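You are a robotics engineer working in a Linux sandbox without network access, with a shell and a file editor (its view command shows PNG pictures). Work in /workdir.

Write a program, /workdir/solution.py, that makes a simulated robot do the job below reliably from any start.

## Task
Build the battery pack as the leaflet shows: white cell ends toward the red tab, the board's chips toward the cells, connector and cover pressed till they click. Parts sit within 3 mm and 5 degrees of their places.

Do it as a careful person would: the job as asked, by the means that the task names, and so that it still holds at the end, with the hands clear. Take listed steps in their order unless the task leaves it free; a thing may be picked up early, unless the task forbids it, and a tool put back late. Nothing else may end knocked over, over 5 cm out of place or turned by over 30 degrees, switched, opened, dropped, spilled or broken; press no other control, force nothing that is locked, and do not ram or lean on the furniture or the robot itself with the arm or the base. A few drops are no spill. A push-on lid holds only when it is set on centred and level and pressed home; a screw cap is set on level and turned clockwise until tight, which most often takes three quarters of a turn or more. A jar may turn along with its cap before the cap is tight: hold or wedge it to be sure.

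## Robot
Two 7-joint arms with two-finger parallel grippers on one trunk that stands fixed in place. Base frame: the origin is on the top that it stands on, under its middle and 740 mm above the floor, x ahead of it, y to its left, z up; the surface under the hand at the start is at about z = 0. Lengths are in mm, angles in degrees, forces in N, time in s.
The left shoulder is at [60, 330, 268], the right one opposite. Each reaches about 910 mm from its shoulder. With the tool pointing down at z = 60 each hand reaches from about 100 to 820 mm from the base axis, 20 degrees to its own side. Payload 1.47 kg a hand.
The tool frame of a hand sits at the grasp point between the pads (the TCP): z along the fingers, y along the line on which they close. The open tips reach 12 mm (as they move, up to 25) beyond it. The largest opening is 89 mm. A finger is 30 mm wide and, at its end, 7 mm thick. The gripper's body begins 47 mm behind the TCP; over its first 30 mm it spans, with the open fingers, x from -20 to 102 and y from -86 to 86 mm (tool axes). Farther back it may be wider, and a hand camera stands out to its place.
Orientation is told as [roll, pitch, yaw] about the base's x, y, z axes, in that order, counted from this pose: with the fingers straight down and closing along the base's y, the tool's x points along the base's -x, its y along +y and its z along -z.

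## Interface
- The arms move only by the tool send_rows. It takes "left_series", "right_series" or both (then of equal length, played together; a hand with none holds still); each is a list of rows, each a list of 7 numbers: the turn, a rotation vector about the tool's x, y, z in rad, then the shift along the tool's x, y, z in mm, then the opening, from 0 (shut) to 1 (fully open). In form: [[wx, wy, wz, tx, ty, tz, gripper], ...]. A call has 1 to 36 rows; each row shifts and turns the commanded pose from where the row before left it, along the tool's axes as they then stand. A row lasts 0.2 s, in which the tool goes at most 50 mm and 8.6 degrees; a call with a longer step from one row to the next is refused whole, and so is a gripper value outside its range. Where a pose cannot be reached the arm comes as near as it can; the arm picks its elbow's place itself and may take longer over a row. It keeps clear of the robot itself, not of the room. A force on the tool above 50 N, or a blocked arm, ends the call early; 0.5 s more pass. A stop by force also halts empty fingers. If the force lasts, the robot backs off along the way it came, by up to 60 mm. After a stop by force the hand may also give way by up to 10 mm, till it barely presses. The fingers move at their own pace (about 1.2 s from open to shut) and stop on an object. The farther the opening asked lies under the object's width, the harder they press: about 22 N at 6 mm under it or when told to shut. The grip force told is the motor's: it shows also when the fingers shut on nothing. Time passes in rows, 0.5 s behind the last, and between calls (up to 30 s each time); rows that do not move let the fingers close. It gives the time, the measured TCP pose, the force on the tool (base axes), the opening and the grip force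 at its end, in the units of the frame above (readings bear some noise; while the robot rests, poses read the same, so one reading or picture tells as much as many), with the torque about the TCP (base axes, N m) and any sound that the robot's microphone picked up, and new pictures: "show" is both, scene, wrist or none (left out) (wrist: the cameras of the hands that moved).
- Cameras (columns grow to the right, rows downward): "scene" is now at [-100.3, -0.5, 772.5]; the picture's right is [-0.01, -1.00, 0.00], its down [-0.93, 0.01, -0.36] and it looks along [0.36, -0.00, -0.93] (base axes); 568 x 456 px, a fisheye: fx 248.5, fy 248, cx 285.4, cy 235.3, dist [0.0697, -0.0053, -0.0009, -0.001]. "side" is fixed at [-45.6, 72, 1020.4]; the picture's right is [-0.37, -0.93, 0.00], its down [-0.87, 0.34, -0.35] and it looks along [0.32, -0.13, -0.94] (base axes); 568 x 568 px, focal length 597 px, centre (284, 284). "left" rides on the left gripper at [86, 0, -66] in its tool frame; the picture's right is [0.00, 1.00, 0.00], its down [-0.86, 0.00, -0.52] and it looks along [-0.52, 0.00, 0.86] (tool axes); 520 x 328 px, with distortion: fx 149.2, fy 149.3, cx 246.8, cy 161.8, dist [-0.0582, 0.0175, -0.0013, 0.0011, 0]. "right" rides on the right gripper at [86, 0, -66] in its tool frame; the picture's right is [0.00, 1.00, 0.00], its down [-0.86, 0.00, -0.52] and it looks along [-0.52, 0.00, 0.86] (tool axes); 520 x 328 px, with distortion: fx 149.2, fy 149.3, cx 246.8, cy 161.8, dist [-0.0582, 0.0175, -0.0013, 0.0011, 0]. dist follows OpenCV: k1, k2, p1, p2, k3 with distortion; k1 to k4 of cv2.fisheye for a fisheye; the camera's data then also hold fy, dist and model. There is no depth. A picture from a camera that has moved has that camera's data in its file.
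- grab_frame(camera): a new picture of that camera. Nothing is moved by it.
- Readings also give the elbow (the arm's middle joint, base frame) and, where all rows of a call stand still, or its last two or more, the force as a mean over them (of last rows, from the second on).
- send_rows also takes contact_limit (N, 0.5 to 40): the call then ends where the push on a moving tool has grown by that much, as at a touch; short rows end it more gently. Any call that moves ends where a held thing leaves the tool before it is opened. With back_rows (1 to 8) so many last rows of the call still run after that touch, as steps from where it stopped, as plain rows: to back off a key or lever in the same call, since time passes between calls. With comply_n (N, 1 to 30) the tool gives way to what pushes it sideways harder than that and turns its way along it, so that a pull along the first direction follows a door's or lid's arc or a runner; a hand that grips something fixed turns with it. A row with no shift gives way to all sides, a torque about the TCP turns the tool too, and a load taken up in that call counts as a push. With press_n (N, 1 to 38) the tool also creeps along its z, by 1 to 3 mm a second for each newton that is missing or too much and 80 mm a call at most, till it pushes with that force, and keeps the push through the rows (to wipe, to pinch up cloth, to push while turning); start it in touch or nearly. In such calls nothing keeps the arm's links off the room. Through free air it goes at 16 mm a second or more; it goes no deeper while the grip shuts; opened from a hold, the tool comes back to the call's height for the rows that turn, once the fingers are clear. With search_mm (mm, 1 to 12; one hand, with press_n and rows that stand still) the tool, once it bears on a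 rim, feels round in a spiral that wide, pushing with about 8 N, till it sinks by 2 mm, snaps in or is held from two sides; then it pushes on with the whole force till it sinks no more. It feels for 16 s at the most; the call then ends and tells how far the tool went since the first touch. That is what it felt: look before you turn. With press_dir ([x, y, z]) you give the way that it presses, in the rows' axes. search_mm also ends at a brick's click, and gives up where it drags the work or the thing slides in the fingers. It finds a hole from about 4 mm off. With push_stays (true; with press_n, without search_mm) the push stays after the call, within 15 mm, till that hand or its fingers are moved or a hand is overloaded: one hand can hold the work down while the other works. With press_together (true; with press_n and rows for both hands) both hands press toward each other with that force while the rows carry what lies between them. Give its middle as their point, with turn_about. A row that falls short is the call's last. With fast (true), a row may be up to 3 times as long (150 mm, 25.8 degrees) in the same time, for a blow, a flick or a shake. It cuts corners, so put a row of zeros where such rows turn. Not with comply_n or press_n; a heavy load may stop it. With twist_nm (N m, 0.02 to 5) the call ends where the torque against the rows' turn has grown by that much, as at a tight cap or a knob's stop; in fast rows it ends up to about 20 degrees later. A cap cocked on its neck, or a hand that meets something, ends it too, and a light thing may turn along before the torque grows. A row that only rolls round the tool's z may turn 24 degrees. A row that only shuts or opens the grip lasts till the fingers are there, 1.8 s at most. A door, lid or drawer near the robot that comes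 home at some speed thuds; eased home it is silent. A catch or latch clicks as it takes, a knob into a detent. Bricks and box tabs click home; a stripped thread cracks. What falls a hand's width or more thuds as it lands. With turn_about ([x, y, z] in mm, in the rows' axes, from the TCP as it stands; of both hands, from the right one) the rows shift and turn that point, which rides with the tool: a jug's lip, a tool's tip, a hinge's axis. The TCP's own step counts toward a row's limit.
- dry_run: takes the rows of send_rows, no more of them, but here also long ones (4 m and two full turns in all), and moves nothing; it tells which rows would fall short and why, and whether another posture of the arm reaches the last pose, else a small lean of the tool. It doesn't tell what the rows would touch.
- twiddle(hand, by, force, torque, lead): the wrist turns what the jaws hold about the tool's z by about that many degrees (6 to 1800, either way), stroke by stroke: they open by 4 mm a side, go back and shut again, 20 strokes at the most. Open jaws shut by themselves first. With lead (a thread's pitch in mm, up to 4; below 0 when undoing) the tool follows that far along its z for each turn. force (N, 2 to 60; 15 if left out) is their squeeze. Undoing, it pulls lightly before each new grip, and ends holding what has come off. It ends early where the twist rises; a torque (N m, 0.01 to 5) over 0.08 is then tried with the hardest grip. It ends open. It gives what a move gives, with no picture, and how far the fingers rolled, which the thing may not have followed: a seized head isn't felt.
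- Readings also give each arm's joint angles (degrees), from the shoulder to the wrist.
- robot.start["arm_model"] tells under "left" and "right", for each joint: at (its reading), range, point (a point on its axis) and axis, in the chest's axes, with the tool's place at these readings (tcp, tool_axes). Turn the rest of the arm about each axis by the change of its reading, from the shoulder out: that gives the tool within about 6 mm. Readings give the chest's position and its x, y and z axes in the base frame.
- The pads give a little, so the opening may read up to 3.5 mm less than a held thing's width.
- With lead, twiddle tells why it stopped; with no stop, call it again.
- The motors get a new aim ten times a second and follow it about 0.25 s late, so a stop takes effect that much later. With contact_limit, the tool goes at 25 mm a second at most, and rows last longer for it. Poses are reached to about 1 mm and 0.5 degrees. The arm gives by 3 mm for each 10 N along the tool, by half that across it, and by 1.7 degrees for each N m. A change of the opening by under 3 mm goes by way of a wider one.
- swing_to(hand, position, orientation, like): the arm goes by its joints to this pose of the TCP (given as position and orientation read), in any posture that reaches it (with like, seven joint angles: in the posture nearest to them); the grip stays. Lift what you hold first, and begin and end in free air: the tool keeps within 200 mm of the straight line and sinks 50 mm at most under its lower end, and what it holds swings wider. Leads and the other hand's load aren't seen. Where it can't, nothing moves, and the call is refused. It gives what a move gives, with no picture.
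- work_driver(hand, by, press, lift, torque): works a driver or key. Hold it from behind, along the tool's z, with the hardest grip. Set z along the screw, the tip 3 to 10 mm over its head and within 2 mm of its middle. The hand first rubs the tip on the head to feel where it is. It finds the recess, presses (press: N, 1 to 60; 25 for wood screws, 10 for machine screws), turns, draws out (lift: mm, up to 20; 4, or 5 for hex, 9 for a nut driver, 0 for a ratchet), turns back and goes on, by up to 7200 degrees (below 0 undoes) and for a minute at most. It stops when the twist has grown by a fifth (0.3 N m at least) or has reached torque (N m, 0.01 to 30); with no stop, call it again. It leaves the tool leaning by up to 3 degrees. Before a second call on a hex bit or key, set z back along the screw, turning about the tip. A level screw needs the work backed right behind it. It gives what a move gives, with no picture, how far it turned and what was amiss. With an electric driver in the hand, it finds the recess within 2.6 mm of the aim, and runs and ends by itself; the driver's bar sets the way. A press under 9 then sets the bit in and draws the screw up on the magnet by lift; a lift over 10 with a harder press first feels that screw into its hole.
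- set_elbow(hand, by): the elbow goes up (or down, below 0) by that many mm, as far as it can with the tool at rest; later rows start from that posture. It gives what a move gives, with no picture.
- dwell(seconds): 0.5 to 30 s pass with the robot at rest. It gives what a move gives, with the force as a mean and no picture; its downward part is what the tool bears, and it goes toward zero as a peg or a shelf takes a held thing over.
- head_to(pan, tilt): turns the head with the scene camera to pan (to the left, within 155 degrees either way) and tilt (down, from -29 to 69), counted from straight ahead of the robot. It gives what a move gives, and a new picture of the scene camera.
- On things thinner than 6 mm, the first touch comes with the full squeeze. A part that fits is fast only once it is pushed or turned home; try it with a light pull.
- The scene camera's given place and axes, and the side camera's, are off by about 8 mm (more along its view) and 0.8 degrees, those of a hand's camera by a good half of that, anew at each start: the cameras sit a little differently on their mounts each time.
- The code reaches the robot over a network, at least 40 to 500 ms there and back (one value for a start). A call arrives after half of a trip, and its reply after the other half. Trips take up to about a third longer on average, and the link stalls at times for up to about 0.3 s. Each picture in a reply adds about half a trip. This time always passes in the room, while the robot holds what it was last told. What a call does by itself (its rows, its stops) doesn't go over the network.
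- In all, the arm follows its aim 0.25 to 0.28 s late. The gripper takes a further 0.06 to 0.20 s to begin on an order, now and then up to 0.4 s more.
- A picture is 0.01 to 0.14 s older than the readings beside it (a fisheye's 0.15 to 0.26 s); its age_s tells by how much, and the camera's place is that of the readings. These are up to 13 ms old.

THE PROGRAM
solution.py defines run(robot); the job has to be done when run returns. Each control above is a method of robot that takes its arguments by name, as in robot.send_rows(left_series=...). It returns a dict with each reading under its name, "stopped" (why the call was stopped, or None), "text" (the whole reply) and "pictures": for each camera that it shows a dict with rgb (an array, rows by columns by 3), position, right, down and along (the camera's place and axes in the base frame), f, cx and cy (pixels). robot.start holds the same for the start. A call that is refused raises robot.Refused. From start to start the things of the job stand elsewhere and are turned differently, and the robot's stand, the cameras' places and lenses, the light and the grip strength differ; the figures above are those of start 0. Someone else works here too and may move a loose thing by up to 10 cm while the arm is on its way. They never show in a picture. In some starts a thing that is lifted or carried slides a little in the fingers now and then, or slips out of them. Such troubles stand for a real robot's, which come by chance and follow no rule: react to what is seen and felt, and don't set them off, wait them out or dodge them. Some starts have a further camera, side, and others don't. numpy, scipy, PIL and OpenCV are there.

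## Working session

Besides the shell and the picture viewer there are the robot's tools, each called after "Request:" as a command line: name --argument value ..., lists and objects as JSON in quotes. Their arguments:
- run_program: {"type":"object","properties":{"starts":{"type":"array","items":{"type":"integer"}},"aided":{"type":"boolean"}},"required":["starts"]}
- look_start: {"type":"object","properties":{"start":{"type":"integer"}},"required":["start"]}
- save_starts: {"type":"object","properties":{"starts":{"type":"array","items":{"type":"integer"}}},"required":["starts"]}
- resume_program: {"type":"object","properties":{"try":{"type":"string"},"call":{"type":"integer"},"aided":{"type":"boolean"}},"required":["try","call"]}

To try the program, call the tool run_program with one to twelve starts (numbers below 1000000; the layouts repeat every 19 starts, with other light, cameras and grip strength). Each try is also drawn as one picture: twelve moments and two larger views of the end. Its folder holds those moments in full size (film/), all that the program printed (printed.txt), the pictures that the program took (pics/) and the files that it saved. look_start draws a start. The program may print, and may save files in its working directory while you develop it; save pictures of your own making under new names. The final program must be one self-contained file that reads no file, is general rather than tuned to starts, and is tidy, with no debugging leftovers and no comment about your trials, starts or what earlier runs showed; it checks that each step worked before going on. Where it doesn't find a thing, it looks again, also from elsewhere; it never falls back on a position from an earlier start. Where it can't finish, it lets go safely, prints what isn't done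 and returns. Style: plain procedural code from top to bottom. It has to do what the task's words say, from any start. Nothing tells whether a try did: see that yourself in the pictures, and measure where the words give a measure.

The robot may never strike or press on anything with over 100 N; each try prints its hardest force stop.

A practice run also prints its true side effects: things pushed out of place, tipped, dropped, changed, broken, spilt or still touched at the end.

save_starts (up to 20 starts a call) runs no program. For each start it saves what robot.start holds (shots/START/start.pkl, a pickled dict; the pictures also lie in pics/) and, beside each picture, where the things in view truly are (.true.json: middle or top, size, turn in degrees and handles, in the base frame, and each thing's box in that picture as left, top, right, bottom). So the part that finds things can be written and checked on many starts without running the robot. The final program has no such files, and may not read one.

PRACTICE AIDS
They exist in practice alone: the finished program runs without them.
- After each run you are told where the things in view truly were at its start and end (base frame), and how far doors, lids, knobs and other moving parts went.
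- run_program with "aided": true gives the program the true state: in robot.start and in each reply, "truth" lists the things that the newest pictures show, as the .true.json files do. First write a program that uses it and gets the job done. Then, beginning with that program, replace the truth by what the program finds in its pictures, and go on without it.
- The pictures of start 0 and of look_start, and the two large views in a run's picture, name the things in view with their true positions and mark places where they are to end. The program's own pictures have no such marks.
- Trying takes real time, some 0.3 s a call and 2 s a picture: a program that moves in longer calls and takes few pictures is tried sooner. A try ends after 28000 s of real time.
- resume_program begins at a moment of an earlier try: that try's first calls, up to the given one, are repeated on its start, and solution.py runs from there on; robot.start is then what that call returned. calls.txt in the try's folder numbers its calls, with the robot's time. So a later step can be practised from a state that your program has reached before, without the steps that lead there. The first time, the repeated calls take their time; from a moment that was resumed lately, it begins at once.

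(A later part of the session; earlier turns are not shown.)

```bash
cd /workdir/dev; ls; wc -l src/*.py z_dev.py; cat src/a_core.py
```

```text
ba0.py
cam.py
chk.py
cs.py
ed.py
ev1.py
ev2.py
ev3.py
ex1.py
ex10.py
ex11.py
ex2.py
ex3.py
ex4.py
ex5.py
ex6.py
ex7.py
ex8.py
ex9.py
fe.py
fe2.py
fe3.py
fe4.py
h1.py
lay.py
layouts.py
lg.py
lg2.py
lib0.py
lib1.py
looks.py
m2.py
mk.sh
mkres.py
mock.py
mont.py
off.py
pa.py
pb.py
pc.py
pr.py
rf.py
rf2.py
rf3.py
rf4.py
rooms.py
rp.py
src
t1.py
t2.py
t3.py
t4.py
t5.py
tk.py
tr.py
v1.py
v2.py
v3.py
v4.py
v5.py
w1.py
z_aided.py
z_dev.py
z_res.py
  314 src/a_core.py
  175 src/b_move.py
  325 src/c_see.py
  162 src/d_plan.py
  450 src/e_job.py
   73 z_dev.py
 1499 total
"""Build the battery pack: four contact plates, the board, six cells, the connector, the cover.

Lengths are in mm and angles in degrees. A pose is a 4 x 4 matrix in the base frame.
"""
import contextlib
import itertools
import math

import cv2
import numpy as np
from scipy.ndimage import gaussian_filter1d, map_coordinates
from scipy.optimize import least_squares
from scipy.sparse.csgraph import dijkstra
from scipy.spatial import ConvexHull
from scipy.spatial.transform import Rotation

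# ---------------------------------------------------------------- what is known beforehand

HANDS = ('right', 'left')
OTHER = {'left': 'right', 'right': 'left'}
SIDE = {'left': 1, 'right': -1}

# A thing's frame lies in its middle, with x along its length and z up; the leaflet's lies in its foot.
SIZE = {'leaflet': (193, 420, 0), 'shell': (234.4, 51.4, 12), 'cover': (240, 56, 19), 'holder': (170, 115, 4),
        'rack': (180, 140, 4), 'plate': (40, 3, 18), 'board': (110, 2, 18), 'cell': (65, 18, 18),
        'connector': (36, 10, 16),
        'flat plate': (40, 18, 3), 'flat board': (110, 18, 2), 'flat connector': (36, 16, 10)}
FIXTURES = ('leaflet', 'shell', 'cover', 'holder', 'rack')
LOOSE = ('shell', 'cover', 'holder', 'rack', 'cell', 'connector')

# How things look from above: patches (colours, weight, x, y, length, breadth), and the colours and weight of a rim.
LOOKS = {
    'leaflet': ([('pale dark green red', 1, 60, 0, 120, 420), ('pale', 0.5, 6, 0, 12, 420),
                 ('table dark green', 0.7, -8, 0, 16, 420), ('table', 0.4, 30, 235, 60, 40),
                 ('table', 0.4, 30, -235, 60, 40)], ('table', 0)),
    'shell': ([('dark green navy', 1, 0, 0, 234, 51), ('red', 0.25, 126, 0, 14, 28),
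               ('dark pale', 0.15, 60, 36, 41, 21)], ('table', 0.5)),
    'cover': ([('dark', 0.4, 90, 0, 60, 56), ('dark', 0.4, -90, 0, 60, 56), ('pale', 0.4, 0, 0, 100, 32),
               ('pale dark', 0.1, 0, 0, 240, 56)], ('table', 0.4)),
    'holder': ([('pale', 1, 0, 0, 170, 115), ('navy dark table', 0.25, 0, 40, 110, 8)], ('table', 0.7)),
    'rack': ([('pale green', 1, 0, 0, 180, 140)], ('table', 0.7)),
    'cell': ([('green', 1, -6, 0, 53, 15), ('pale', 0.25, 26.5, 0, 12, 15)], ('table pale dark', 0.3)),
    'connector': ([('pale dark', 1, 0, 0, 36, 10)], ('table', 1))}

# How a part is held: the jaws' angle to its y axis, the TCP's height over its middle, the opening before and after.
GRIP = {'plate': (0, 23, 16, 8), 'board': (0, 23, 16, 8), 'cell': (90, 18, 78, 72), 'connector': (0, 25, 26, 14),
        'cover': (0, 18.5, 72, 70), 'shell': (0, 18.5, 76, 64),
        'flat plate': (90, 22.5, 50, 50), 'flat board': (0, 24, 30, 30), 'flat connector': (90, 21, 48, 48)}
GRIP_OFFSET = {'flat plate': -4, 'flat board': -38, 'flat connector': -11}
NUDGES = ((0, 0), (0, 1), (0, -1), (1.3, 0), (-1.3, 0), (2.6, 0), (-2.6, 0), (1.5, 1), (-1.5, -1), (1.5, -1), (-1.5, 1),
          (0, 2), (0, -2), (4, 0), (-4, 0))
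LEANS = {'plate': (0, 10, -10, 20, -20), 'board': (0, 10, -10), 'cell': (0, 15, -15, 30, -30)}

# The leaflet's steps: the part, its middle in the shell's frame (x toward the red tab) and the ways it may point.
SEATS = ([('plate', (x, -2, 6), (90, -90)) for x in (-111, -37, 37, 111)] + [('board', (0, 21.8, 6), (0,))]
         + [('cell', (x, y, 6), (0,)) for x in (-74, 0, 74) for y in (8.5, -12.5)]
         + [('connector', (60, 39.3, 5), (0, 180)), ('cover', (0, 0, 9.5), (0, 180))])

# The holder's slots, likewise.
SLOTS = [('plate', (x, -25, 11), 90) for x in (-60, -20, 20, 60)] + [('board', (0, 40, 11), 0)]

# The right arm; the left one is its mirror image. Spheres are (link, x, y, z, radius).
SHOULDER = np.array([60., -330., 268.])
UPPER_ARM, FOREARM, WRIST_OFFSET, TOOL_LENGTH = (52.5, 0, 293), (-77.5, 0, 342.5), 76, 247
JOINT_RANGE = np.array([[-165, -105, -165, 30, -165, 0, -162], [165, 108, 165, 174, 165, 168, 162]])
ARM_SPHERES = np.array(
    [(0, 0, y, 0, 55) for y in (-40, 40)] + [(0, 0, 0, z, 62) for z in (90, 180, 260)]
    + [(1, 0, y, 0, 58) for y in (-65, 0, 65)] + [(1, -70, y, 50, 52) for y in (-65, 0, 65)]
    + [(1, -77, 0, z, 48) for z in (130, 200, 270)] + [(2, 0, y, 0, 48) for y in (-42, 0, 42)]
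    + [(3, 0, 0, z, 45) for z in (-255, -200, -150)], float)
MIRROR = np.diag([1., -1., 1., 1.])
DOWN = np.diag([-1., 1., -1., 1.])
PARKED = np.array([0., -25, 0, 95, 0, 110, 0])
HOVER = 78
RANDOM = np.random.default_rng(1)

# ---------------------------------------------------------------- what is found out on the way

NOW = {}      # the robot, its last reply, the working hand, the clicks heard
AIM = {}      # for each hand, the pose last asked for
OPENING = {}  # for each hand, the opening last asked for
HELD = {}     # for each hand that holds something, the thing and its pose in the tool frame
BARRED = []   # hands with postures that did not work
MOUNT = {}    # for each camera, its pose on what carries it
TINT = {}     # for each camera, the colour in which it sees the table
ROOM = {}     # the table's edges
THINGS = []   # what lies on the table, each with its kind and pose
LOAD = {}     # for the holder and the shell, the parts in it: (kind, middle, yaw)


# ---------------------------------------------------------------- poses

def shift(x=0., y=0., z=0.):
    pose = np.eye(4)
    pose[:3, 3] = x, y, z
    return pose


def turn(axis, degrees):
    """The turn about the x, y or z axis; an array of angles gives an array of poses."""
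    angle = np.radians(degrees)
    i, j = {'x': (1, 2), 'y': (2, 0), 'z': (0, 1)}[axis]
    pose = np.zeros(np.shape(angle) + (4, 4)) + np.eye(4)
    pose[..., i, i] = pose[..., j, j] = np.cos(angle)
    pose[..., j, i] = np.sin(angle)
    pose[..., i, j] = -np.sin(angle)
    return pose


def twist(vector, offset=(0, 0, 0)):
    """The pose made of a rotation vector in degrees and an offset."""
    pose = shift(*offset)
    pose[:3, :3] = Rotation.from_rotvec(vector, degrees=True).as_matrix()
    return pose


def level(x, y, z, yaw):
    return shift(x, y, z) @ turn('z', yaw)


def inverse(pose):
    return np.linalg.inv(pose)


def apply(pose, points):
    return np.asarray(points, float) @ pose[:3, :3].T + pose[:3, 3]


def heading(vector):
    return math.degrees(math.atan2(vector[1], vector[0]))


def wrap(degrees):
    return (degrees + 180) % 360 - 180


def turn_between(first, second):
    """The rotation vector in degrees, about the first pose's axes, that leads to the second."""
    return Rotation.from_matrix(first[:3, :3].T @ second[:3, :3]).as_rotvec(degrees=True)


def apart(first, second):
    return float(np.linalg.norm(first[:3, 3] - second[:3, 3]))


def at_height(pose, z):
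    return shift(z=z - pose[2, 3]) @ pose


# ---------------------------------------------------------------- the arms' geometry

def links(hand, postures):
    """The poses of upper arm, forearm, wrist and tool for an array of postures."""
    q = np.atleast_2d(postures).T
    upper = shift(*SHOULDER) @ turn('z', q[0]) @ turn('y', q[1]) @ turn('z', q[2])
    fore = upper @ shift(*UPPER_ARM) @ turn('y', q[3])
    wrist = fore @ shift(*FOREARM) @ turn('z', q[4]) @ turn('y', q[5])
    tool = wrist @ shift(-WRIST_OFFSET, 0, TOOL_LENGTH) @ turn('z', q[6] + 180)
    frames = np.stack([upper, fore, wrist, tool], 1)
    return MIRROR @ frames @ MIRROR if hand == 'left' else frames


def postures_for(hand, pose, rolls=None):
    """The postures that reach a pose: four for each angle of the last joint, NaN where there is none."""
    pose = shift(*-SHOULDER) @ (MIRROR @ pose @ MIRROR if hand == 'left' else pose)
    flange = pose[:3, 3] - TOOL_LENGTH * pose[:3, 2]
    if rolls is None:
        rolls = wrap(np.arange(0, 360, 6) - heading(pose[:3, :3].T @ (flange * [1, 1, 0])))
    wrist = (pose @ turn('z', -rolls - 180))[:, :3, :3]
    centre = flange + WRIST_OFFSET * wrist[:, :, 0]
    upper, fore = np.linalg.norm(UPPER_ARM), np.linalg.norm(FOREARM)
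    bent = math.atan2(UPPER_ARM[0], UPPER_ARM[2]) - math.atan2(FOREARM[0], FOREARM[2])
    found = []
    with np.errstate(invalid='ignore', divide='ignore'):
        elbow = np.degrees(np.arccos((np.sum(centre ** 2, 1) - upper ** 2 - fore ** 2) / (2 * upper * fore)) + bent)
        unbend = turn('y', -elbow)[:, :3, :3]
        local = unbend @ UPPER_ARM + FOREARM
        hinge = wrist[:, :, 1]
        radial = centre - hinge * np.sum(centre * hinge, 1)[:, None]
        length = np.linalg.norm(radial, axis=1)[:, None]
        cosine = local[:, 2:] / length
        for bend, lean in itertools.product((1, -1), (1, -1)):
            along = (cosine * radial + bend * np.sqrt(1 - cosine ** 2) * np.cross(hinge, radial)) / length
            across = (centre - local[:, 2:] * along) / local[:, :1]
            forearm = np.stack([across, np.cross(along, across), along], 2)
            a, b = forearm @ unbend, forearm.transpose(0, 2, 1) @ wrist
            q = np.degrees([np.arctan2(lean * a[:, 1, 2], lean * a[:, 0, 2]), lean * np.arccos(a[:, 2, 2]),
                            np.arctan2(lean * a[:, 2, 1], -lean * a[:, 2, 0]), np.radians(elbow),
                            np.arctan2(-b[:, 0, 1], b[:, 1, 1]), np.arctan2(-b[:, 2, 0], b[:, 2, 2]),
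                            np.radians(rolls)])
            found.append(q.T)
    return np.vstack(found)


def in_range(postures):
    return np.all((postures >= JOINT_RANGE[0]) & (postures <= JOINT_RANGE[1]), -1)


def tip_reach(opening):
    """How far the fingertips lie beyond the TCP."""
    return float(np.interp(opening, (0, 13, 27, 44, 67, 89), (24.4, 25.1, 25.2, 23.6, 19.7, 12.3)))


def hand_spheres(opening):
    """The fingers, the gripper's body and the camera as spheres (x, y, z, radius) in the tool frame."""
    tip, half = tip_reach(opening), opening / 2
    spheres = [(x, side * (half + y), tip - z, 1.5) for side in (1, -1) for x in (-13.5, -7, 0, 7, 13.5)
               for y, z in ((1.5, 1.5), (5.5, 1.5), (6, 10), (11, 22))]
    spheres += [(x, side * (half + 12), tip - 42, 10) for side in (1, -1) for x in (-7, 7)]
    spheres += [(0, side * (half / 1.5 + 36), -62, 20) for side in (1, -1)]
    spheres += [(0, y, -105, 38) for y in (-22, 22)] + [(80, y, -72, 25) for y in (-20, 20)] + [(50, 0, -100, 28)]
    return np.array(spheres, float)


def box_spheres(size):
    """Small spheres along the edges of a box."""
    x, y, z = np.array(size) / 2
    return np.array([(a, b, c, 0.5) for a in np.linspace(-x, x, int(x / 10) + 2) for b in (-y, y) for c in (-z, z)])


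def box_gap(points, pose, size):
    beyond = np.abs((points - pose[:3, 3]) @ pose[:3, :3]) - np.array(size) / 2
    return np.linalg.norm(np.maximum(beyond, 0), axis=-1) + np.minimum(beyond.max(-1), 0)


def of_kind(kind):
    return [thing for thing in THINGS if thing['kind'] == kind]


def boxes_of(thing):
    """The boxes (pose, size) that a thing fills, with what is in it."""
    kind, pose = thing['kind'], thing['pose']
    boxes = [(pose, SIZE[kind])]
    if kind == 'leaflet':
        leaning = pose @ turn('y', 27)
        boxes = [(leaning @ shift(1, 0, 149), (2, 420, 298)), (leaning @ shift(1, 0, 200), (2, 470, 240)),
                 (pose @ shift(100, 0, 0), (186, 416, 1))]
    if kind == 'shell':
        boxes += [(pose @ shift(60, 36.2, -2.2), (41.4, 21, 7.6)), (pose @ shift(125.5, 0, -5), (17, 30, 2))]
    if kind == 'holder':
        boxes += [(pose @ level(x, y, 5, yaw), np.add(SIZE[part], (6, 6, -12))) for part, (x, y, _), yaw in SLOTS]
    return boxes + [(pose @ level(*middle, yaw), SIZE[part]) for part, middle, yaw in LOAD.get(kind, ())]


def table_gap(points, radii, skip=()):
    """The gap between spheres and the table with all that lies on it."""
    gap = points[..., 2].copy()
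    low = points[..., 2] - radii < 70
    near, least = points[low], gap[low]
    for thing in THINGS:
        if thing['kind'] != 'leaflet' and not any(thing is other for other in skip):
            for pose, size in boxes_of(thing):
                least = np.minimum(least, box_gap(near, pose, size))
    gap[low] = least
    return gap - radii


def room_gap(points, radii):
    """The gap between spheres and the walls and the leaflet, which may stand anywhere along the wall till found."""
    found = of_kind('leaflet')
    foot, half = (found[0]['pose'], SIZE['leaflet'][1] / 2) if found else (shift(ROOM['front'] - 225), 1000)
    depth, across, z = np.moveaxis(apply(inverse(foot), points), -1, 0)
    beyond = np.stack([0.454 * z - 0.891 * depth, np.abs(across) - half, z - 270], -1)
    leaflet = np.linalg.norm(np.maximum(beyond, 0), axis=-1) + np.minimum(beyond.max(-1), 0)
    return np.minimum(leaflet, np.minimum(points[..., 1] - ROOM['right'], ROOM['front'] - points[..., 0])) - radii


def body_gap(points, radii):
    """The gap between spheres and the trunk and the arms' columns."""
    x, y, z = np.moveaxis(points, -1, 0)
    gaps = [np.hypot(np.hypot(x - SHOULDER[0], np.abs(y) + SHOULDER[1]), np.maximum(z - SHOULDER[2], 0)) - 72,
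            np.hypot(x, y) - 32, np.hypot(np.maximum(np.hypot(x, y) - 50, 0), np.maximum(z - 15, 0))]
    return np.min(gaps, 0) - radii


def arm_spheres(hand, postures, opening, load=None):
    """The centres and radii of the spheres that stand for an arm, its hand and what it holds."""
    tool = hand_spheres(opening)
    if load is not None:
        edges = box_spheres(SIZE[load[0]['kind']])
        tool = np.vstack([tool, np.c_[apply(load[1], edges[:, :3]), edges[:, 3]]])
    spheres = np.vstack([ARM_SPHERES, np.c_[np.full(len(tool), 3), tool]])
    frames = links(hand, postures)[:, spheres[:, 0].astype(int)]
    return np.einsum('nkij,kj->nki', frames[..., :3, :3], spheres[:, 1:4]) + frames[..., :3, 3], spheres[:, 4]


def posture_of(hand):
    return np.array(NOW['reply'][hand + '_joint angles'], float)


def gaps_of(hand, postures, opening, load=None, other=None, skip=()):
    """For each posture, the least gaps to the room, to the robot itself and to the table's things."""
    points, radii = arm_spheres(hand, postures, opening, load)
    body = body_gap(points[:, 11:], radii[11:]).min(1)
    others, sizes = arm_spheres(OTHER[hand], PARKED if other is None else other, OPENING[OTHER[hand]])
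    distance = np.linalg.norm(points[:, radii > 9, None] - others[0, sizes > 9], axis=-1)
    body = np.minimum(body, (distance - radii[radii > 9, None] - sizes[sizes > 9]).min((1, 2)))
    return np.stack([room_gap(points, radii).min(1), body, table_gap(points, radii, skip).min(1)], 1)


def strain(hand, postures):
    """How awkward postures are: 0 for a plain one; more when swivelled, stretched, near a limit or barred."""
    spare = np.minimum(postures - JOINT_RANGE[0], JOINT_RANGE[1] - postures)
    tight = np.maximum((25, 25, 25, 15, 25, 25, 25) - spare, 0)
    swivel = np.abs(postures[:, 2]) + np.abs(postures[:, 4])
    straight = np.maximum(80 - postures[:, 3], 0) / 12
    barred = sum(12 * (np.abs(postures - posture).max(1) < 15) for side, posture in BARRED if side == hand)
    return swivel / 25 + np.sum(tight ** 2, 1) / 120 + straight + barred


def nearest_posture(hand, pose, like):
    postures = postures_for(hand, pose, like[6] + np.arange(-24, 25, 2.))
    postures = postures[in_range(postures)]
    return postures[np.argmin(np.linalg.norm(postures - like, axis=1))] if len(postures) else None
```

```bash
cd /workdir/dev; cat src/b_move.py
```

```text
# ---------------------------------------------------------------- moving

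class Setback(Exception):
    """A step did not work; it may be tried again."""


class Failure(Exception):
    """The job cannot be finished."""


def call(control, **arguments):
    NOW['reply'] = getattr(NOW['robot'], control)(**arguments)
    heard = str(NOW['reply'].get('heard'))
    NOW['clicks'] += heard.count('snap') + heard.count('click') - heard.count('pop')
    return NOW['reply']


def tool(hand):
    pose = shift(*NOW['reply'][hand + '_position'])
    pose[:3, :3] = Rotation.from_euler('xyz', NOW['reply'][hand + '_orientation'], degrees=True).as_matrix()
    return pose @ DOWN


def width(hand):
    return NOW['reply'][hand + '_width']


def send(hand, steps, **options):
    gripper = min(1., (OPENING[hand] + 0.5) / 89) if OPENING[hand] else 0.
    reply = call('send_rows', **{hand + '_series': [[*map(float, step), gripper] for step in steps]}, **options)
    if reply['stopped']:
        AIM[hand] = tool(hand)
    return reply


def move(hand, pose, step=20, **options):
    """Go straight to a pose. Tells whether the move ran to its end."""
    start, vector = AIM[hand], turn_between(AIM[hand], pose)
    count = min(max(1, math.ceil(apart(start, pose) / step), math.ceil(np.linalg.norm(vector) / 6)), 36)
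    offset = (pose[:3, 3] - start[:3, 3]) / count
    steps = [(*np.radians(vector / count), *offset @ (start @ twist(vector * i / count))[:3, :3]) for i in range(count)]
    whole = not send(hand, steps, **options)['stopped'] and apart(tool(hand), pose) < 6
    AIM[hand] = pose if whole else tool(hand)
    return whole


def line_up(hand, pose):
    """Come down to a pose, making up for how far the arm lags sideways."""
    arrived = move(hand, shift(z=5) @ pose)
    if arrived:
        AIM[hand] = at_height(shift(*tool(hand)[:3, 3] - AIM[hand][:3, 3]) @ AIM[hand], AIM[hand][2, 3])
        arrived = move(hand, pose)
    check_held(hand)
    if not arrived:
        BARRED.append((hand, posture_of(hand)))
        raise Setback(f'the {hand} hand does not get down')


def set_opening(hand, opening):
    if opening != OPENING[hand]:
        OPENING[hand] = opening
        send(hand, np.zeros((1, 6)))


def rise(hand, height):
    """Go straight up, gently at first."""
    if AIM[hand][2, 3] < height - 25:
        move(hand, shift(z=12) @ AIM[hand], step=5)
    if AIM[hand][2, 3] < height - 2:
        move(hand, at_height(AIM[hand], height))


def stops_between(hand, start, goal):
    """Postures that may serve on the way: raised ones, plain ones and a scatter of others."""
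    stops = [start, goal]
    for posture, height in itertools.product((start, goal), (40, 130)):
        stops.append(nearest_posture(hand, shift(z=height) @ links(hand, posture)[0, 3], posture))
    for posture in np.linspace(start, goal, 3):
        place = links(hand, posture)[0, 3, :2, 3]
        bearing = heading((place[0] - SHOULDER[0], -SIDE[hand] * place[1] - SHOULDER[1]))
        stops += [np.array([bearing, lean, 0, 125, 0, 55 - lean, posture[6]]) for lean in (10, -15)]
    scatter = np.linspace(start, goal, 150) + RANDOM.normal((0, -10, 0, -15, 0, 0, 0), 22, (150, 7))
    return np.array([stop for stop in stops if stop is not None] + list(scatter[in_range(scatter)]))


def route(hand, goal, margin):
    """The shortest chain of postures that leads to the goal through free air, with a margin to the robot itself."""
    def gaps(postures):
        return gaps_of(hand, postures, OPENING[hand], HELD.get(hand), posture_of(OTHER[hand]))

    def clear(postures):
        away = np.abs(postures[:, None] - ends).max(-1)[..., None]
        return np.all(gaps(postures) >= np.minimum((25, margin, 14), (end_gaps - 3 + away / 4).min(1)), 1)

    ends = np.array([posture_of(hand), goal])
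    end_gaps = gaps(ends)
    if end_gaps[1].min() < -3:
        return []
    stops = stops_between(hand, *ends)
    stops = stops[clear(stops)]
    poses = links(hand, stops)[:, 3]
    spans = np.abs(stops[:, None] - stops).max(-1) + 30 + 100 * (1 + poses[:, 2, 2])
    checked = set()
    for _ in range(500):
        before = dijkstra(spans, indices=0, return_predecessors=True)[1]
        if before[1] < 0:
            break
        chain = [1]
        while chain[0]:
            chain.insert(0, before[chain[0]])
        for a, b in zip(chain, chain[1:]):
            leg = np.linspace(stops[a], stops[b], int(np.abs(stops[a] - stops[b]).max() / 4) + 3)
            if (a, b) not in checked and not np.all(clear(leg)):
                spans[a, b] = spans[b, a] = 0
                break
            checked.add((a, b))
        else:
            return stops[chain]
    return []


def swing(hand, start, goal):
    """Turn the joints evenly to a posture; in parts, at last along straight lines, where one swing will not do."""
    poses = links(hand, np.linspace(start, goal, 11))[:, 3]
    path, pose = poses[:, :3, 3], poses[-1]
    stray = np.linalg.norm(path - np.linspace(path[0], path[-1], 11), axis=1).max()
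    if stray < 150 and path[:, 2].min() > min(path[0, 2], path[-1, 2]) - 35:
        angles = Rotation.from_matrix((pose @ DOWN)[:3, :3]).as_euler('xyz', degrees=True)
        with contextlib.suppress(NOW['robot'].Refused):
            reply = call('swing_to', hand=hand, position=pose[:3, 3].tolist(), orientation=angles.tolist(),
                         like=goal.tolist())
            AIM[hand] = tool(hand) if reply['stopped'] else pose
            return not reply['stopped']
    if np.abs(goal - start).max() < 16:
        return move(hand, pose)
    return swing(hand, start, (start + goal) / 2) and swing(hand, (start + goal) / 2, goal)


def check_held(hand):
    """Make sure that what the hand should hold is still there."""
    if hand in HELD:
        thing, pose = HELD[hand]
        if width(hand) < max(np.abs(pose[1, :3]) @ SIZE[thing['kind']] - 6, 0.7):
            del HELD[hand]
            thing['pose'] = tool(hand) @ pose
            NOW['lost'] = thing
            raise Setback(f'the {thing["kind"]} is not in the hand')


def travel(hand, goal):
    """Take the arm to a posture by a way that is clear."""
    for margin in (36, 24, 10):
        chain = route(hand, goal, margin) if np.abs(posture_of(hand) - goal).max() > 1 else [goal]
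        arrived = len(chain) and all(swing(hand, *leg) for leg in zip(chain, chain[1:]))
        check_held(hand)
        if arrived:
            return
        if len(chain):
            break
    BARRED.append((hand, goal))
    raise Setback(f'the {hand} arm finds no way')


def park(hand):
    if np.abs(posture_of(hand) - PARKED)[:6].max() > 5:
        rise(hand, HOVER)
        travel(hand, np.r_[PARKED[:6], np.clip(posture_of(hand)[6], -120, 120)])


def use(hand):
    """Make this the working hand, with the other one out of its way."""
    park(OTHER[hand])
    NOW['hand'] = hand
```

```bash
cd /workdir/dev; cat src/c_see.py
```

```text
# ---------------------------------------------------------------- pictures

def project(view, points):
    """The column and row at which points are seen."""
    x, y, z = np.moveaxis(apply(inverse(view['pose']), points), -1, 0)
    lens, radius = view['lens'], np.hypot(x, y) + 1e-9
    k = lens['dist']
    if lens['model'] == 'fisheye':
        angle = np.arctan2(radius, z)
        x, y = np.array([x, y]) * angle * np.polyval([*k[::-1], 1], angle ** 2) / radius
    else:
        x, y = np.array([x, y]) / np.maximum(z, radius / 3)
        square = x * x + y * y
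        scale = np.polyval([k[4], k[1], k[0], 1], square) + 2 * (k[2] * y + k[3] * x)
        x, y = x * scale + k[3] * square, y * scale + k[2] * square
    return np.stack([lens['f'] * x + lens['cx'], lens['fy'] * y + lens['cy']], -1)


def sample(view, image, points):
    """The values of an image at the places where points are seen."""
    pixels = project(view, points)
    return map_coordinates(image, [pixels[..., 1], pixels[..., 0]], order=1, mode='nearest')


def hidden(view, points, boxes=()):
    """Whether lines of sight miss the picture or the table, or meet the robot or one of the boxes."""
    eye, pixels = view['pose'][:3, 3], project(view, points)
    rays = (points - eye) / np.linalg.norm(points - eye, axis=-1, keepdims=True) + 1e-9
    ground = eye[:2] - rays[..., :2] * eye[2] / np.minimum(rays[..., 2:], -1e-3)
    out = np.any((pixels < 3) | (pixels > np.array(view['rgb'].shape[1::-1]) - 4), -1)
    out |= np.any((ground < (ROOM['back'], ROOM['right'])) | (ground > (ROOM['front'], ROOM['left'])), -1)
    for *centre, radius in view['spheres']:
        out |= rays @ (centre - eye) > math.sqrt(max(np.sum((centre - eye) ** 2) - radius ** 2, 0))
    for pose, size in [*view['boxes'], *boxes]:
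        local, start = rays @ pose[:3, :3], (pose[:3, 3] - eye) @ pose[:3, :3]
        half = np.sign(local) * np.array(size) / 2
        out |= np.maximum(((start - half) / local).max(-1), 0) < ((start + half) / local).min(-1)
    return out


def table_grid(xs, ys, z=0.):
    return np.stack(np.broadcast_arrays(np.array(xs)[:, None], np.array(ys), z), -1).astype(float)


def colour_layers(view):
    """For each colour, how sure it is that a pixel has it. Colours are judged against that of the table."""
    def ramp(values, low, high):
        return np.clip((values - low) / (high - low), 0, 1)

    red, green, blue = np.moveaxis(np.log(cv2.GaussianBlur(view['rgb'], (0, 0), 0.6) + 8), -1, 0)
    tints = np.array([blue - red, green - (red + blue) / 2, (red + green + blue) / 3])
    points = table_grid(range(-50, 500, 15), range(-500, 500, 15))
    points = points[~hidden(view, points)]
    if len(points) > 150:
        values = np.array([sample(view, tint, points) for tint in tints])
        TINT[view['camera']] = np.median(values[:, values[0] > np.percentile(values[0], 75) - 0.2], 1)
    blueness, greenness, light = tints - TINT[view['camera']][:, None, None]
    layers = {'green': ramp(greenness, 0.12, 0.28), 'red': ramp(-blueness, 0.7, 1.0) * ramp(-greenness, 0.1, 0.25),
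              'navy': ramp(blueness, 0.15, 0.35) * ramp(-light, 0.2, 0.5)}
    rest = np.clip(1 - sum(layers.values()), 0, 1)
    grey = rest * np.maximum(ramp(-blueness, 0.15, 0.3), ramp(-light, 1.0, 1.3))
    layers.update(table=rest - grey, pale=grey * ramp(light, -0.6, -0.25), dark=grey * ramp(-light, 0.25, 0.6))
    return layers


def view_of(camera, picture):
    """A picture with what is needed to measure in it: the camera's pose, what blocks its sight, the colours."""
    spheres = [(SHOULDER[0], side * SHOULDER[1], z, 70) for side in (1, -1) for z in range(0, 280, 45)]
    spheres += [(x, side * SHOULDER[1], z, radius) for side in (1, -1) for x, z, radius in ((-15, 20, 35), (60, 300, 90))]
    spheres += [(-z / 8, 0, z, 62 if z < 150 else 45) for z in range(0, 400, 50)]
    boxes = []
    for hand in HANDS:
        centres, radii = arm_spheres(hand, posture_of(hand), width(hand))
        count = len(ARM_SPHERES) - 3 if hand == camera else len(radii)
        spheres += [(*centre, radius + 8) for centre, radius in zip(centres[0, :count], radii) if radius > 9]
        tip, half = tip_reach(width(hand)), width(hand) / 2
        boxes += [(tool(hand) @ shift(0, side * (half + y), tip - z), size) for side in (1, -1)
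                  for y, z, size in ((5, 20, (34, 14, 44)), (14, 45, (36, 32, 40)), (28, 66, (46, 60, 40)))]
        boxes += [(tool(hand) @ shift(0, 0, -100), (80, 170, 108))]
        if hand in HELD:
            boxes += [(tool(hand) @ HELD[hand][1], np.add(SIZE[HELD[hand][0]['kind']], 5))]
    given = shift(*picture['position'])
    given[:3, :3] = Rotation.from_matrix(np.array([picture['right'], picture['down'], picture['along']]).T).as_matrix()
    carrier = tool(camera) if camera in HANDS else given
    MOUNT.setdefault(camera, inverse(carrier) @ given)
    view = {'camera': camera, 'carrier': carrier, 'pose': carrier @ MOUNT[camera], 'lens': picture,
            'rgb': picture['rgb'].astype(np.float32), 'spheres': np.array(spheres), 'boxes': boxes}
    view['layers'] = colour_layers(view)
    return view


# ---------------------------------------------------------------- finding things roughly, by their colours

def layer(view, names):
    return sum(view['layers'][name] for name in names.split())


def stencil(patches, yaw, offsets):
    """The weights that each patch of a pattern, and the rim around them all, gives to a map of the table."""
    points, step = table_grid(offsets, offsets), offsets[1] - offsets[0]
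    gaps = [box_gap(points, turn('z', yaw) @ shift(x, y), (length, breadth, 999))
            for _, _, x, y, length, breadth in patches]
    areas = [np.clip(0.5 - gap / step, 0, 1) for gap in gaps] + [np.abs(np.min(gaps, 0) - 10) < 5]
    return [(area / area.sum()).astype(np.float32) for area in areas]


def matches(view, kind, centre, radius, boxes):
    """Where a picture's colours fit the look of a kind of thing, the best place first.

    Each match has a score from -1 to 1, a pose, and whether the picture tells which way round the thing lies.
    """
    patches, rim = LOOKS[kind]
    extent = max(math.hypot(abs(x) + length / 2, abs(y) + breadth / 2) for *_, x, y, length, breadth in patches)
    step = 4 if kind in FIXTURES else 2
    reach = int((extent + 15) / step)
    offsets = np.arange(-reach, reach + 1) * step
    ends = np.clip(np.add(centre, [[-radius], [radius]]), (ROOM['back'], ROOM['right']), (ROOM['front'], ROOM['left']))
    points = table_grid(*(np.arange(low + offsets[0], high + offsets[-1] + 1, step) for low, high in ends.T),
                        SIZE[kind][2] / 2)
    seen = ~hidden(view, points, boxes) / sum(weight for _, weight, *_ in [*patches, rim])
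    maps = [(weight * (2 * sample(view, layer(view, names), points) - 1) * seen).astype(np.float32)
            for names, weight, *_ in [*patches, rim]]
    yaws = np.arange(-8, 9, 4) if kind == 'leaflet' else np.arange(0, 360, 4 if extent > 50 else 12)
    scores = np.array([sum(cv2.matchTemplate(colour, area, cv2.TM_CCORR)
                           for colour, area in zip(maps, stencil(patches, yaw, offsets))) for yaw in yaws])
    best, places, found = scores.max(0), points[reach:-reach, reach:-reach], []
    while best.max() > 0.3 and len(found) < (8 if kind == 'cell' else 3):
        i, j = np.unravel_index(np.argmax(best), best.shape)
        k = np.argmax(scores[:, i, j])
        pose = level(*places[i, j], yaws[k])
        found.append((best[i, j], pose, best[i, j] > scores[k - len(yaws) // 2, i, j] + 0.06))
        best[box_gap(places, pose, SIZE[kind]) < 5] = -1
    return found


# ---------------------------------------------------------------- placing things exactly, by their outlines

def box_corners(pose, size):
    return apply(pose, np.array(list(itertools.product((-0.5, 0.5), repeat=3))) * size)


def outline(eye, corners):
    """Points on the outline of a convex solid as it is seen from an eye, and the outward directions there."""
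    hull = ConvexHull(np.vstack([corners, eye]))
    points, normals = [np.zeros((0, 3))], [np.zeros((0, 3))]
    for face, normal in zip(hull.simplices, hull.equations[:, :3]):
        ends = corners[face[face < len(corners)]]
        if len(ends) == 2:
            points.append(np.linspace(*ends, max(int(math.dist(*ends) / 1.5), 1) + 2)[1:-1])
            normals.append(np.tile(normal, (len(points[-1]), 1)))
    return np.vstack(points), np.vstack(normals)


def sleeve_outline(eye, pose):
    """The same for the green sleeve of a cell: its two flanks and the near halves of its two rims."""
    _, y, z = apply(inverse(pose), eye)
    around = np.r_[np.repeat((-1, 1), 30), np.tile(np.linspace(-0.6, 0.6, 12), 2)]
    angles = math.atan2(z, y) + around * math.acos(min(9 / math.hypot(y, z), 1))
    along = np.r_[np.tile(np.linspace(-30, 18, 30), 2), np.repeat((-32.5, 20.5), 12)]
    radial = np.c_[0 * angles, np.cos(angles), np.sin(angles)]
    points, normals = apply(pose, 9 * radial + np.outer(along, (1, 0, 0))), radial @ pose[:3, :3].T
    rims = np.cross(np.cross(np.outer(along[60:], pose[:3, 0]), normals[60:]), points[60:] - eye)
    normals[60:] = rims / np.linalg.norm(rims, axis=1, keepdims=True)
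    return points, normals


def edge_marks(view, thing, reach, boxes):
    """Points of a thing's outline, each with the plane through the camera in which the picture shows it.

    The planes are scaled so that a point's distance from its plane comes out in pixels; NaN where no edge shows.
    """
    pose, eye, cell = thing['pose'], view['pose'][:3, 3], thing['kind'] == 'cell'
    own, points, normals = boxes_of(thing), [], []
    for i, box in enumerate(own[:2 if thing['kind'] == 'shell' else 1]):
        point, normal = sleeve_outline(eye, pose) if cell else outline(eye, box_corners(*box))
        free = ~hidden(view, point, [(at, np.add(size, 3)) for at, size in own[:i] + own[i + 1:]] + boxes)
        points, normals = points + list(point[free]), normals + list(normal[free])
    if len(points) < 10:
        return np.zeros((0, 3)), np.zeros((0, 3))
    points, normals = np.array(points), np.array(normals)
    pixel = 1 / np.linalg.norm(project(view, points + normals) - project(view, points), axis=1)[:, None]
    reach = np.maximum(reach / pixel, 1.5)
    offsets = np.arange(-int(reach.max()) - 3, int(reach.max()) + 3.1, 0.25)
    line = points[:, None] + (offsets * pixel)[..., None] * normals[:, None]
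    shade = gaussian_filter1d(sample(view, view['rgb'] @ ((1, -2, 1) if cell else (-1, 0, 1)), line), 2, order=1)
    behind = sample(view, layer(view, 'table navy pale dark' if cell else 'table navy'), line)
    change = np.roll(behind, -9, 1) - np.roll(behind, 9, 1)
    peaks = (shade > np.roll(shade, 1, 1)) & (shade >= np.roll(shade, -1, 1)) & (change > 0.25) & (abs(offsets) < reach)
    row, best = np.arange(len(points)), np.argmax(peaks * shade, 1).clip(1, len(offsets) - 2)
    before, peak, after = (shade[row, best + i] for i in (-1, 0, 1))
    offset = offsets[best] + 0.125 * (before - after) / np.minimum(before - 2 * peak + after, -1e-9)
    offset[~peaks[row, best]] = np.nan
    rays = points - eye
    planes = normals / pixel - offset[:, None] * rays / np.sum(rays ** 2, 1)[:, None]
    return apply(inverse(pose), points), planes @ view['pose'][:3, :3]


def fit(views, thing, reaches, calibrate=False):
    """Shift and turn a thing on the table till its outline fits the pictures; the camera's mount, too, if asked.

    Tells for each picture the share of the outline that fits, and how many points hold the less certain direction.
    """
    def errors(change):
        change = np.r_[change, np.zeros(10 - len(change))]
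        pose, mount = thing['pose'] @ level(*change[:2], 0, change[2]), twist(change[3:6], change[6:9])
        return [np.sum(apply(inverse(view['pose'] @ mount) @ pose, points) * planes, 1) + change[9]
                for view, (points, planes) in zip(views, marks)]

    boxes = screens(thing['kind'])
    for reach in reaches:
        marks = [edge_marks(view, thing, reach, boxes) for view in views]
        shown = np.isfinite(np.concatenate(errors([])))
        if shown.sum() < 10:
            return [0] * len(views), 0
        change = least_squares(lambda change: np.r_[np.concatenate(errors(change))[shown], change / 10],
                               np.zeros(10 if calibrate else 3), loss='cauchy', f_scale=0.25 + reach / 10).x
        fitting = [np.abs(error) < 0.8 for error in errors(change)]
        thing['pose'] = thing['pose'] @ level(*change[:2], 0, change[2])
        for view in views if calibrate else ():
            view['pose'] = view['pose'] @ twist(change[3:6], change[6:9])
    normals = np.vstack([planes[fits] @ view['pose'][:2, :3].T for view, (_, planes), fits in zip(views, marks, fitting)])
    normals /= np.linalg.norm(normals, axis=1, keepdims=True)
    return [(fits.sum() + 3) / (len(fits) + 3) for fits in fitting], np.linalg.eigvalsh(normals.T @ normals)[0]


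# ---------------------------------------------------------------- keeping track of things

def forget(thing):
    THINGS[:] = [other for other in THINGS if other is not thing]


def screens(kind, margin=1.5):
    """The boxes of what may hide a kind of thing or be mistaken for it."""
    boxes = [box for thing in THINGS if thing['kind'] != kind for box in boxes_of(thing)
             if kind != 'cell' or thing['kind'] == 'leaflet' or box[1] is SIZE['cell']]
    return [(pose, np.add(size, 2 * margin)) for pose, size in boxes]


def laid_down(view, kind, pose):
    """Slide a sighting along the line of sight till it rests on what lies there."""
    eye, place = view['pose'][:3, 3], pose[:3, 3]
    tops = [SIZE[thing['kind']][2] for thing in THINGS if kind not in FIXTURES and thing['kind'] in FIXTURES
            and box_gap(place, thing['pose'], (*SIZE[thing['kind']][:2], 99)) < 0]
    height = max(tops, default=0) + SIZE[kind][2] / 2
    return shift(*(eye - place) * (height - place[2]) / (eye[2] - place[2])) @ pose


def track(views, thing, reaches=(8, 4, 1), least=0.5, firmness=3):
    """Fit a thing's outline near its known pose. Tells whether that worked; if not, the pose stays."""
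    trial = dict(thing)
    shares, hold = fit(views, trial, reaches)
    if min(shares) < least or hold < firmness:
        return False
    thing.update(pose=trial['pose'], rough=views[0]['camera'] not in HANDS)
    return True


def cap_score(view, pose):
    """How much the place of a cell's cap looks like one: pale, and lighter than what is beside it."""
    facing = pose @ turn('x', heading(apply(inverse(pose), view['pose'][:3, 3])[1:]) - 90)
    cap = apply(facing, table_grid((24, 27, 30), (-6, -3, 0, 3, 6), 8))
    beside = apply(facing, table_grid((24, 27, 30), (-12, 12)))
    light = np.log(view['rgb'].mean(-1) + 8)
    score = sample(view, light + 2 * layer(view, 'pale'), cap).mean() - sample(view, light, beside).mean()
    ground = sample(view, layer(view, 'pale'), apply(facing, table_grid((-15, 0, 10), (-14, 14)))).mean()
    return 1 + ground if hidden(view, cap).any() else score


def sightings(view, kind, centre, radius):
    """The things of a kind that a picture shows about a place, each with whether it could be placed exactly."""
    found, small = [], kind == 'connector'
    for score, pose, decided in matches(view, kind, centre, radius, screens(kind)):
        known = min(of_kind(kind), key=lambda thing: apart(thing['pose'], pose), default=None)
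        if known and not decided and kind != 'cell' and known['pose'][:3, 0] @ pose[:3, 0] < 0:
            pose = pose @ turn('z', 180)
        thing = {'kind': kind, 'pose': laid_down(view, kind, pose), 'rough': True}
        fitted = track([view], thing, (16, 8, 4, 1) if kind in FIXTURES else (8, 4, 1), 0.85 if small else 0.5)
        reverse = thing['pose'] @ level(-12, 0, 0, 180)
        if kind == 'cell' and cap_score(view, reverse) > cap_score(view, thing['pose']):
            thing['pose'] = reverse
        sure = fitted and score > 0.75 if small else fitted or score > 0.65
        if sure and not any(overlap(thing, other) for other, _ in found):
            found.append((thing, fitted))
        if found and kind != 'cell':
            break
    return found


def overlap(thing, other):
    return box_gap(other['pose'][:3, 3], thing['pose'], np.add(SIZE[thing['kind']], (0, 10, 99))) < 0


def notice(view, kind, centre, radius):
    """Bring what is known of a kind of thing in line with a picture. Returns the things that were placed exactly."""
    stale, exact = of_kind(kind), []
    if stale and kind != 'cell' and view['camera'] in HANDS:
        if track([view], stale[0], (32, 16, 8, 4, 1) if stale[0]['rough'] and kind in FIXTURES else (8, 4, 1), 0.75):
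            return stale
    for sighting, fitted in sightings(view, kind, centre, radius):
        same = [thing for thing in stale if kind != 'cell' or overlap(sighting, thing)]
        stale = [thing for thing in stale if not any(thing is other for other in same)]
        for twin in same[1:]:
            forget(twin)
        if not same:
            THINGS.append(sighting)
        elif fitted or same[0]['rough'] or not overlap(sighting, same[0]):
            same[0].update(sighting)
        exact += (same or [sighting])[:1] * fitted
    for thing in stale:
        points = apply(thing['pose'], np.linspace((-0.5, 0, 0), (0.5, 0, 0), 7) * SIZE[kind])
        if math.dist(thing['pose'][:2, 3], centre) < radius - 15 and not hidden(view, points, screens(kind)).any():
            forget(thing)
    return exact


def measure_table(view):
    """Find the table's edges, erring inward; walls stand along the right one and the front one."""
    xs, ys = np.arange(-400, 1000, 4), np.arange(-1000, 1000, 4)
    points = table_grid(xs, ys)
    blue = (sample(view, layer(view, 'table'), points) > 0.5) & ~hidden(view, points)
    blue = cv2.morphologyEx(blue.astype(np.uint8), cv2.MORPH_OPEN, np.ones((9, 9), np.uint8))
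    xs, ys = xs[blue.sum(1) > 25], ys[blue.sum(0) > 20]
    ROOM.update(back=xs[0] + 20, front=xs[-1] - 20, right=ys[0] + 20, left=ys[-1] - 20)
```

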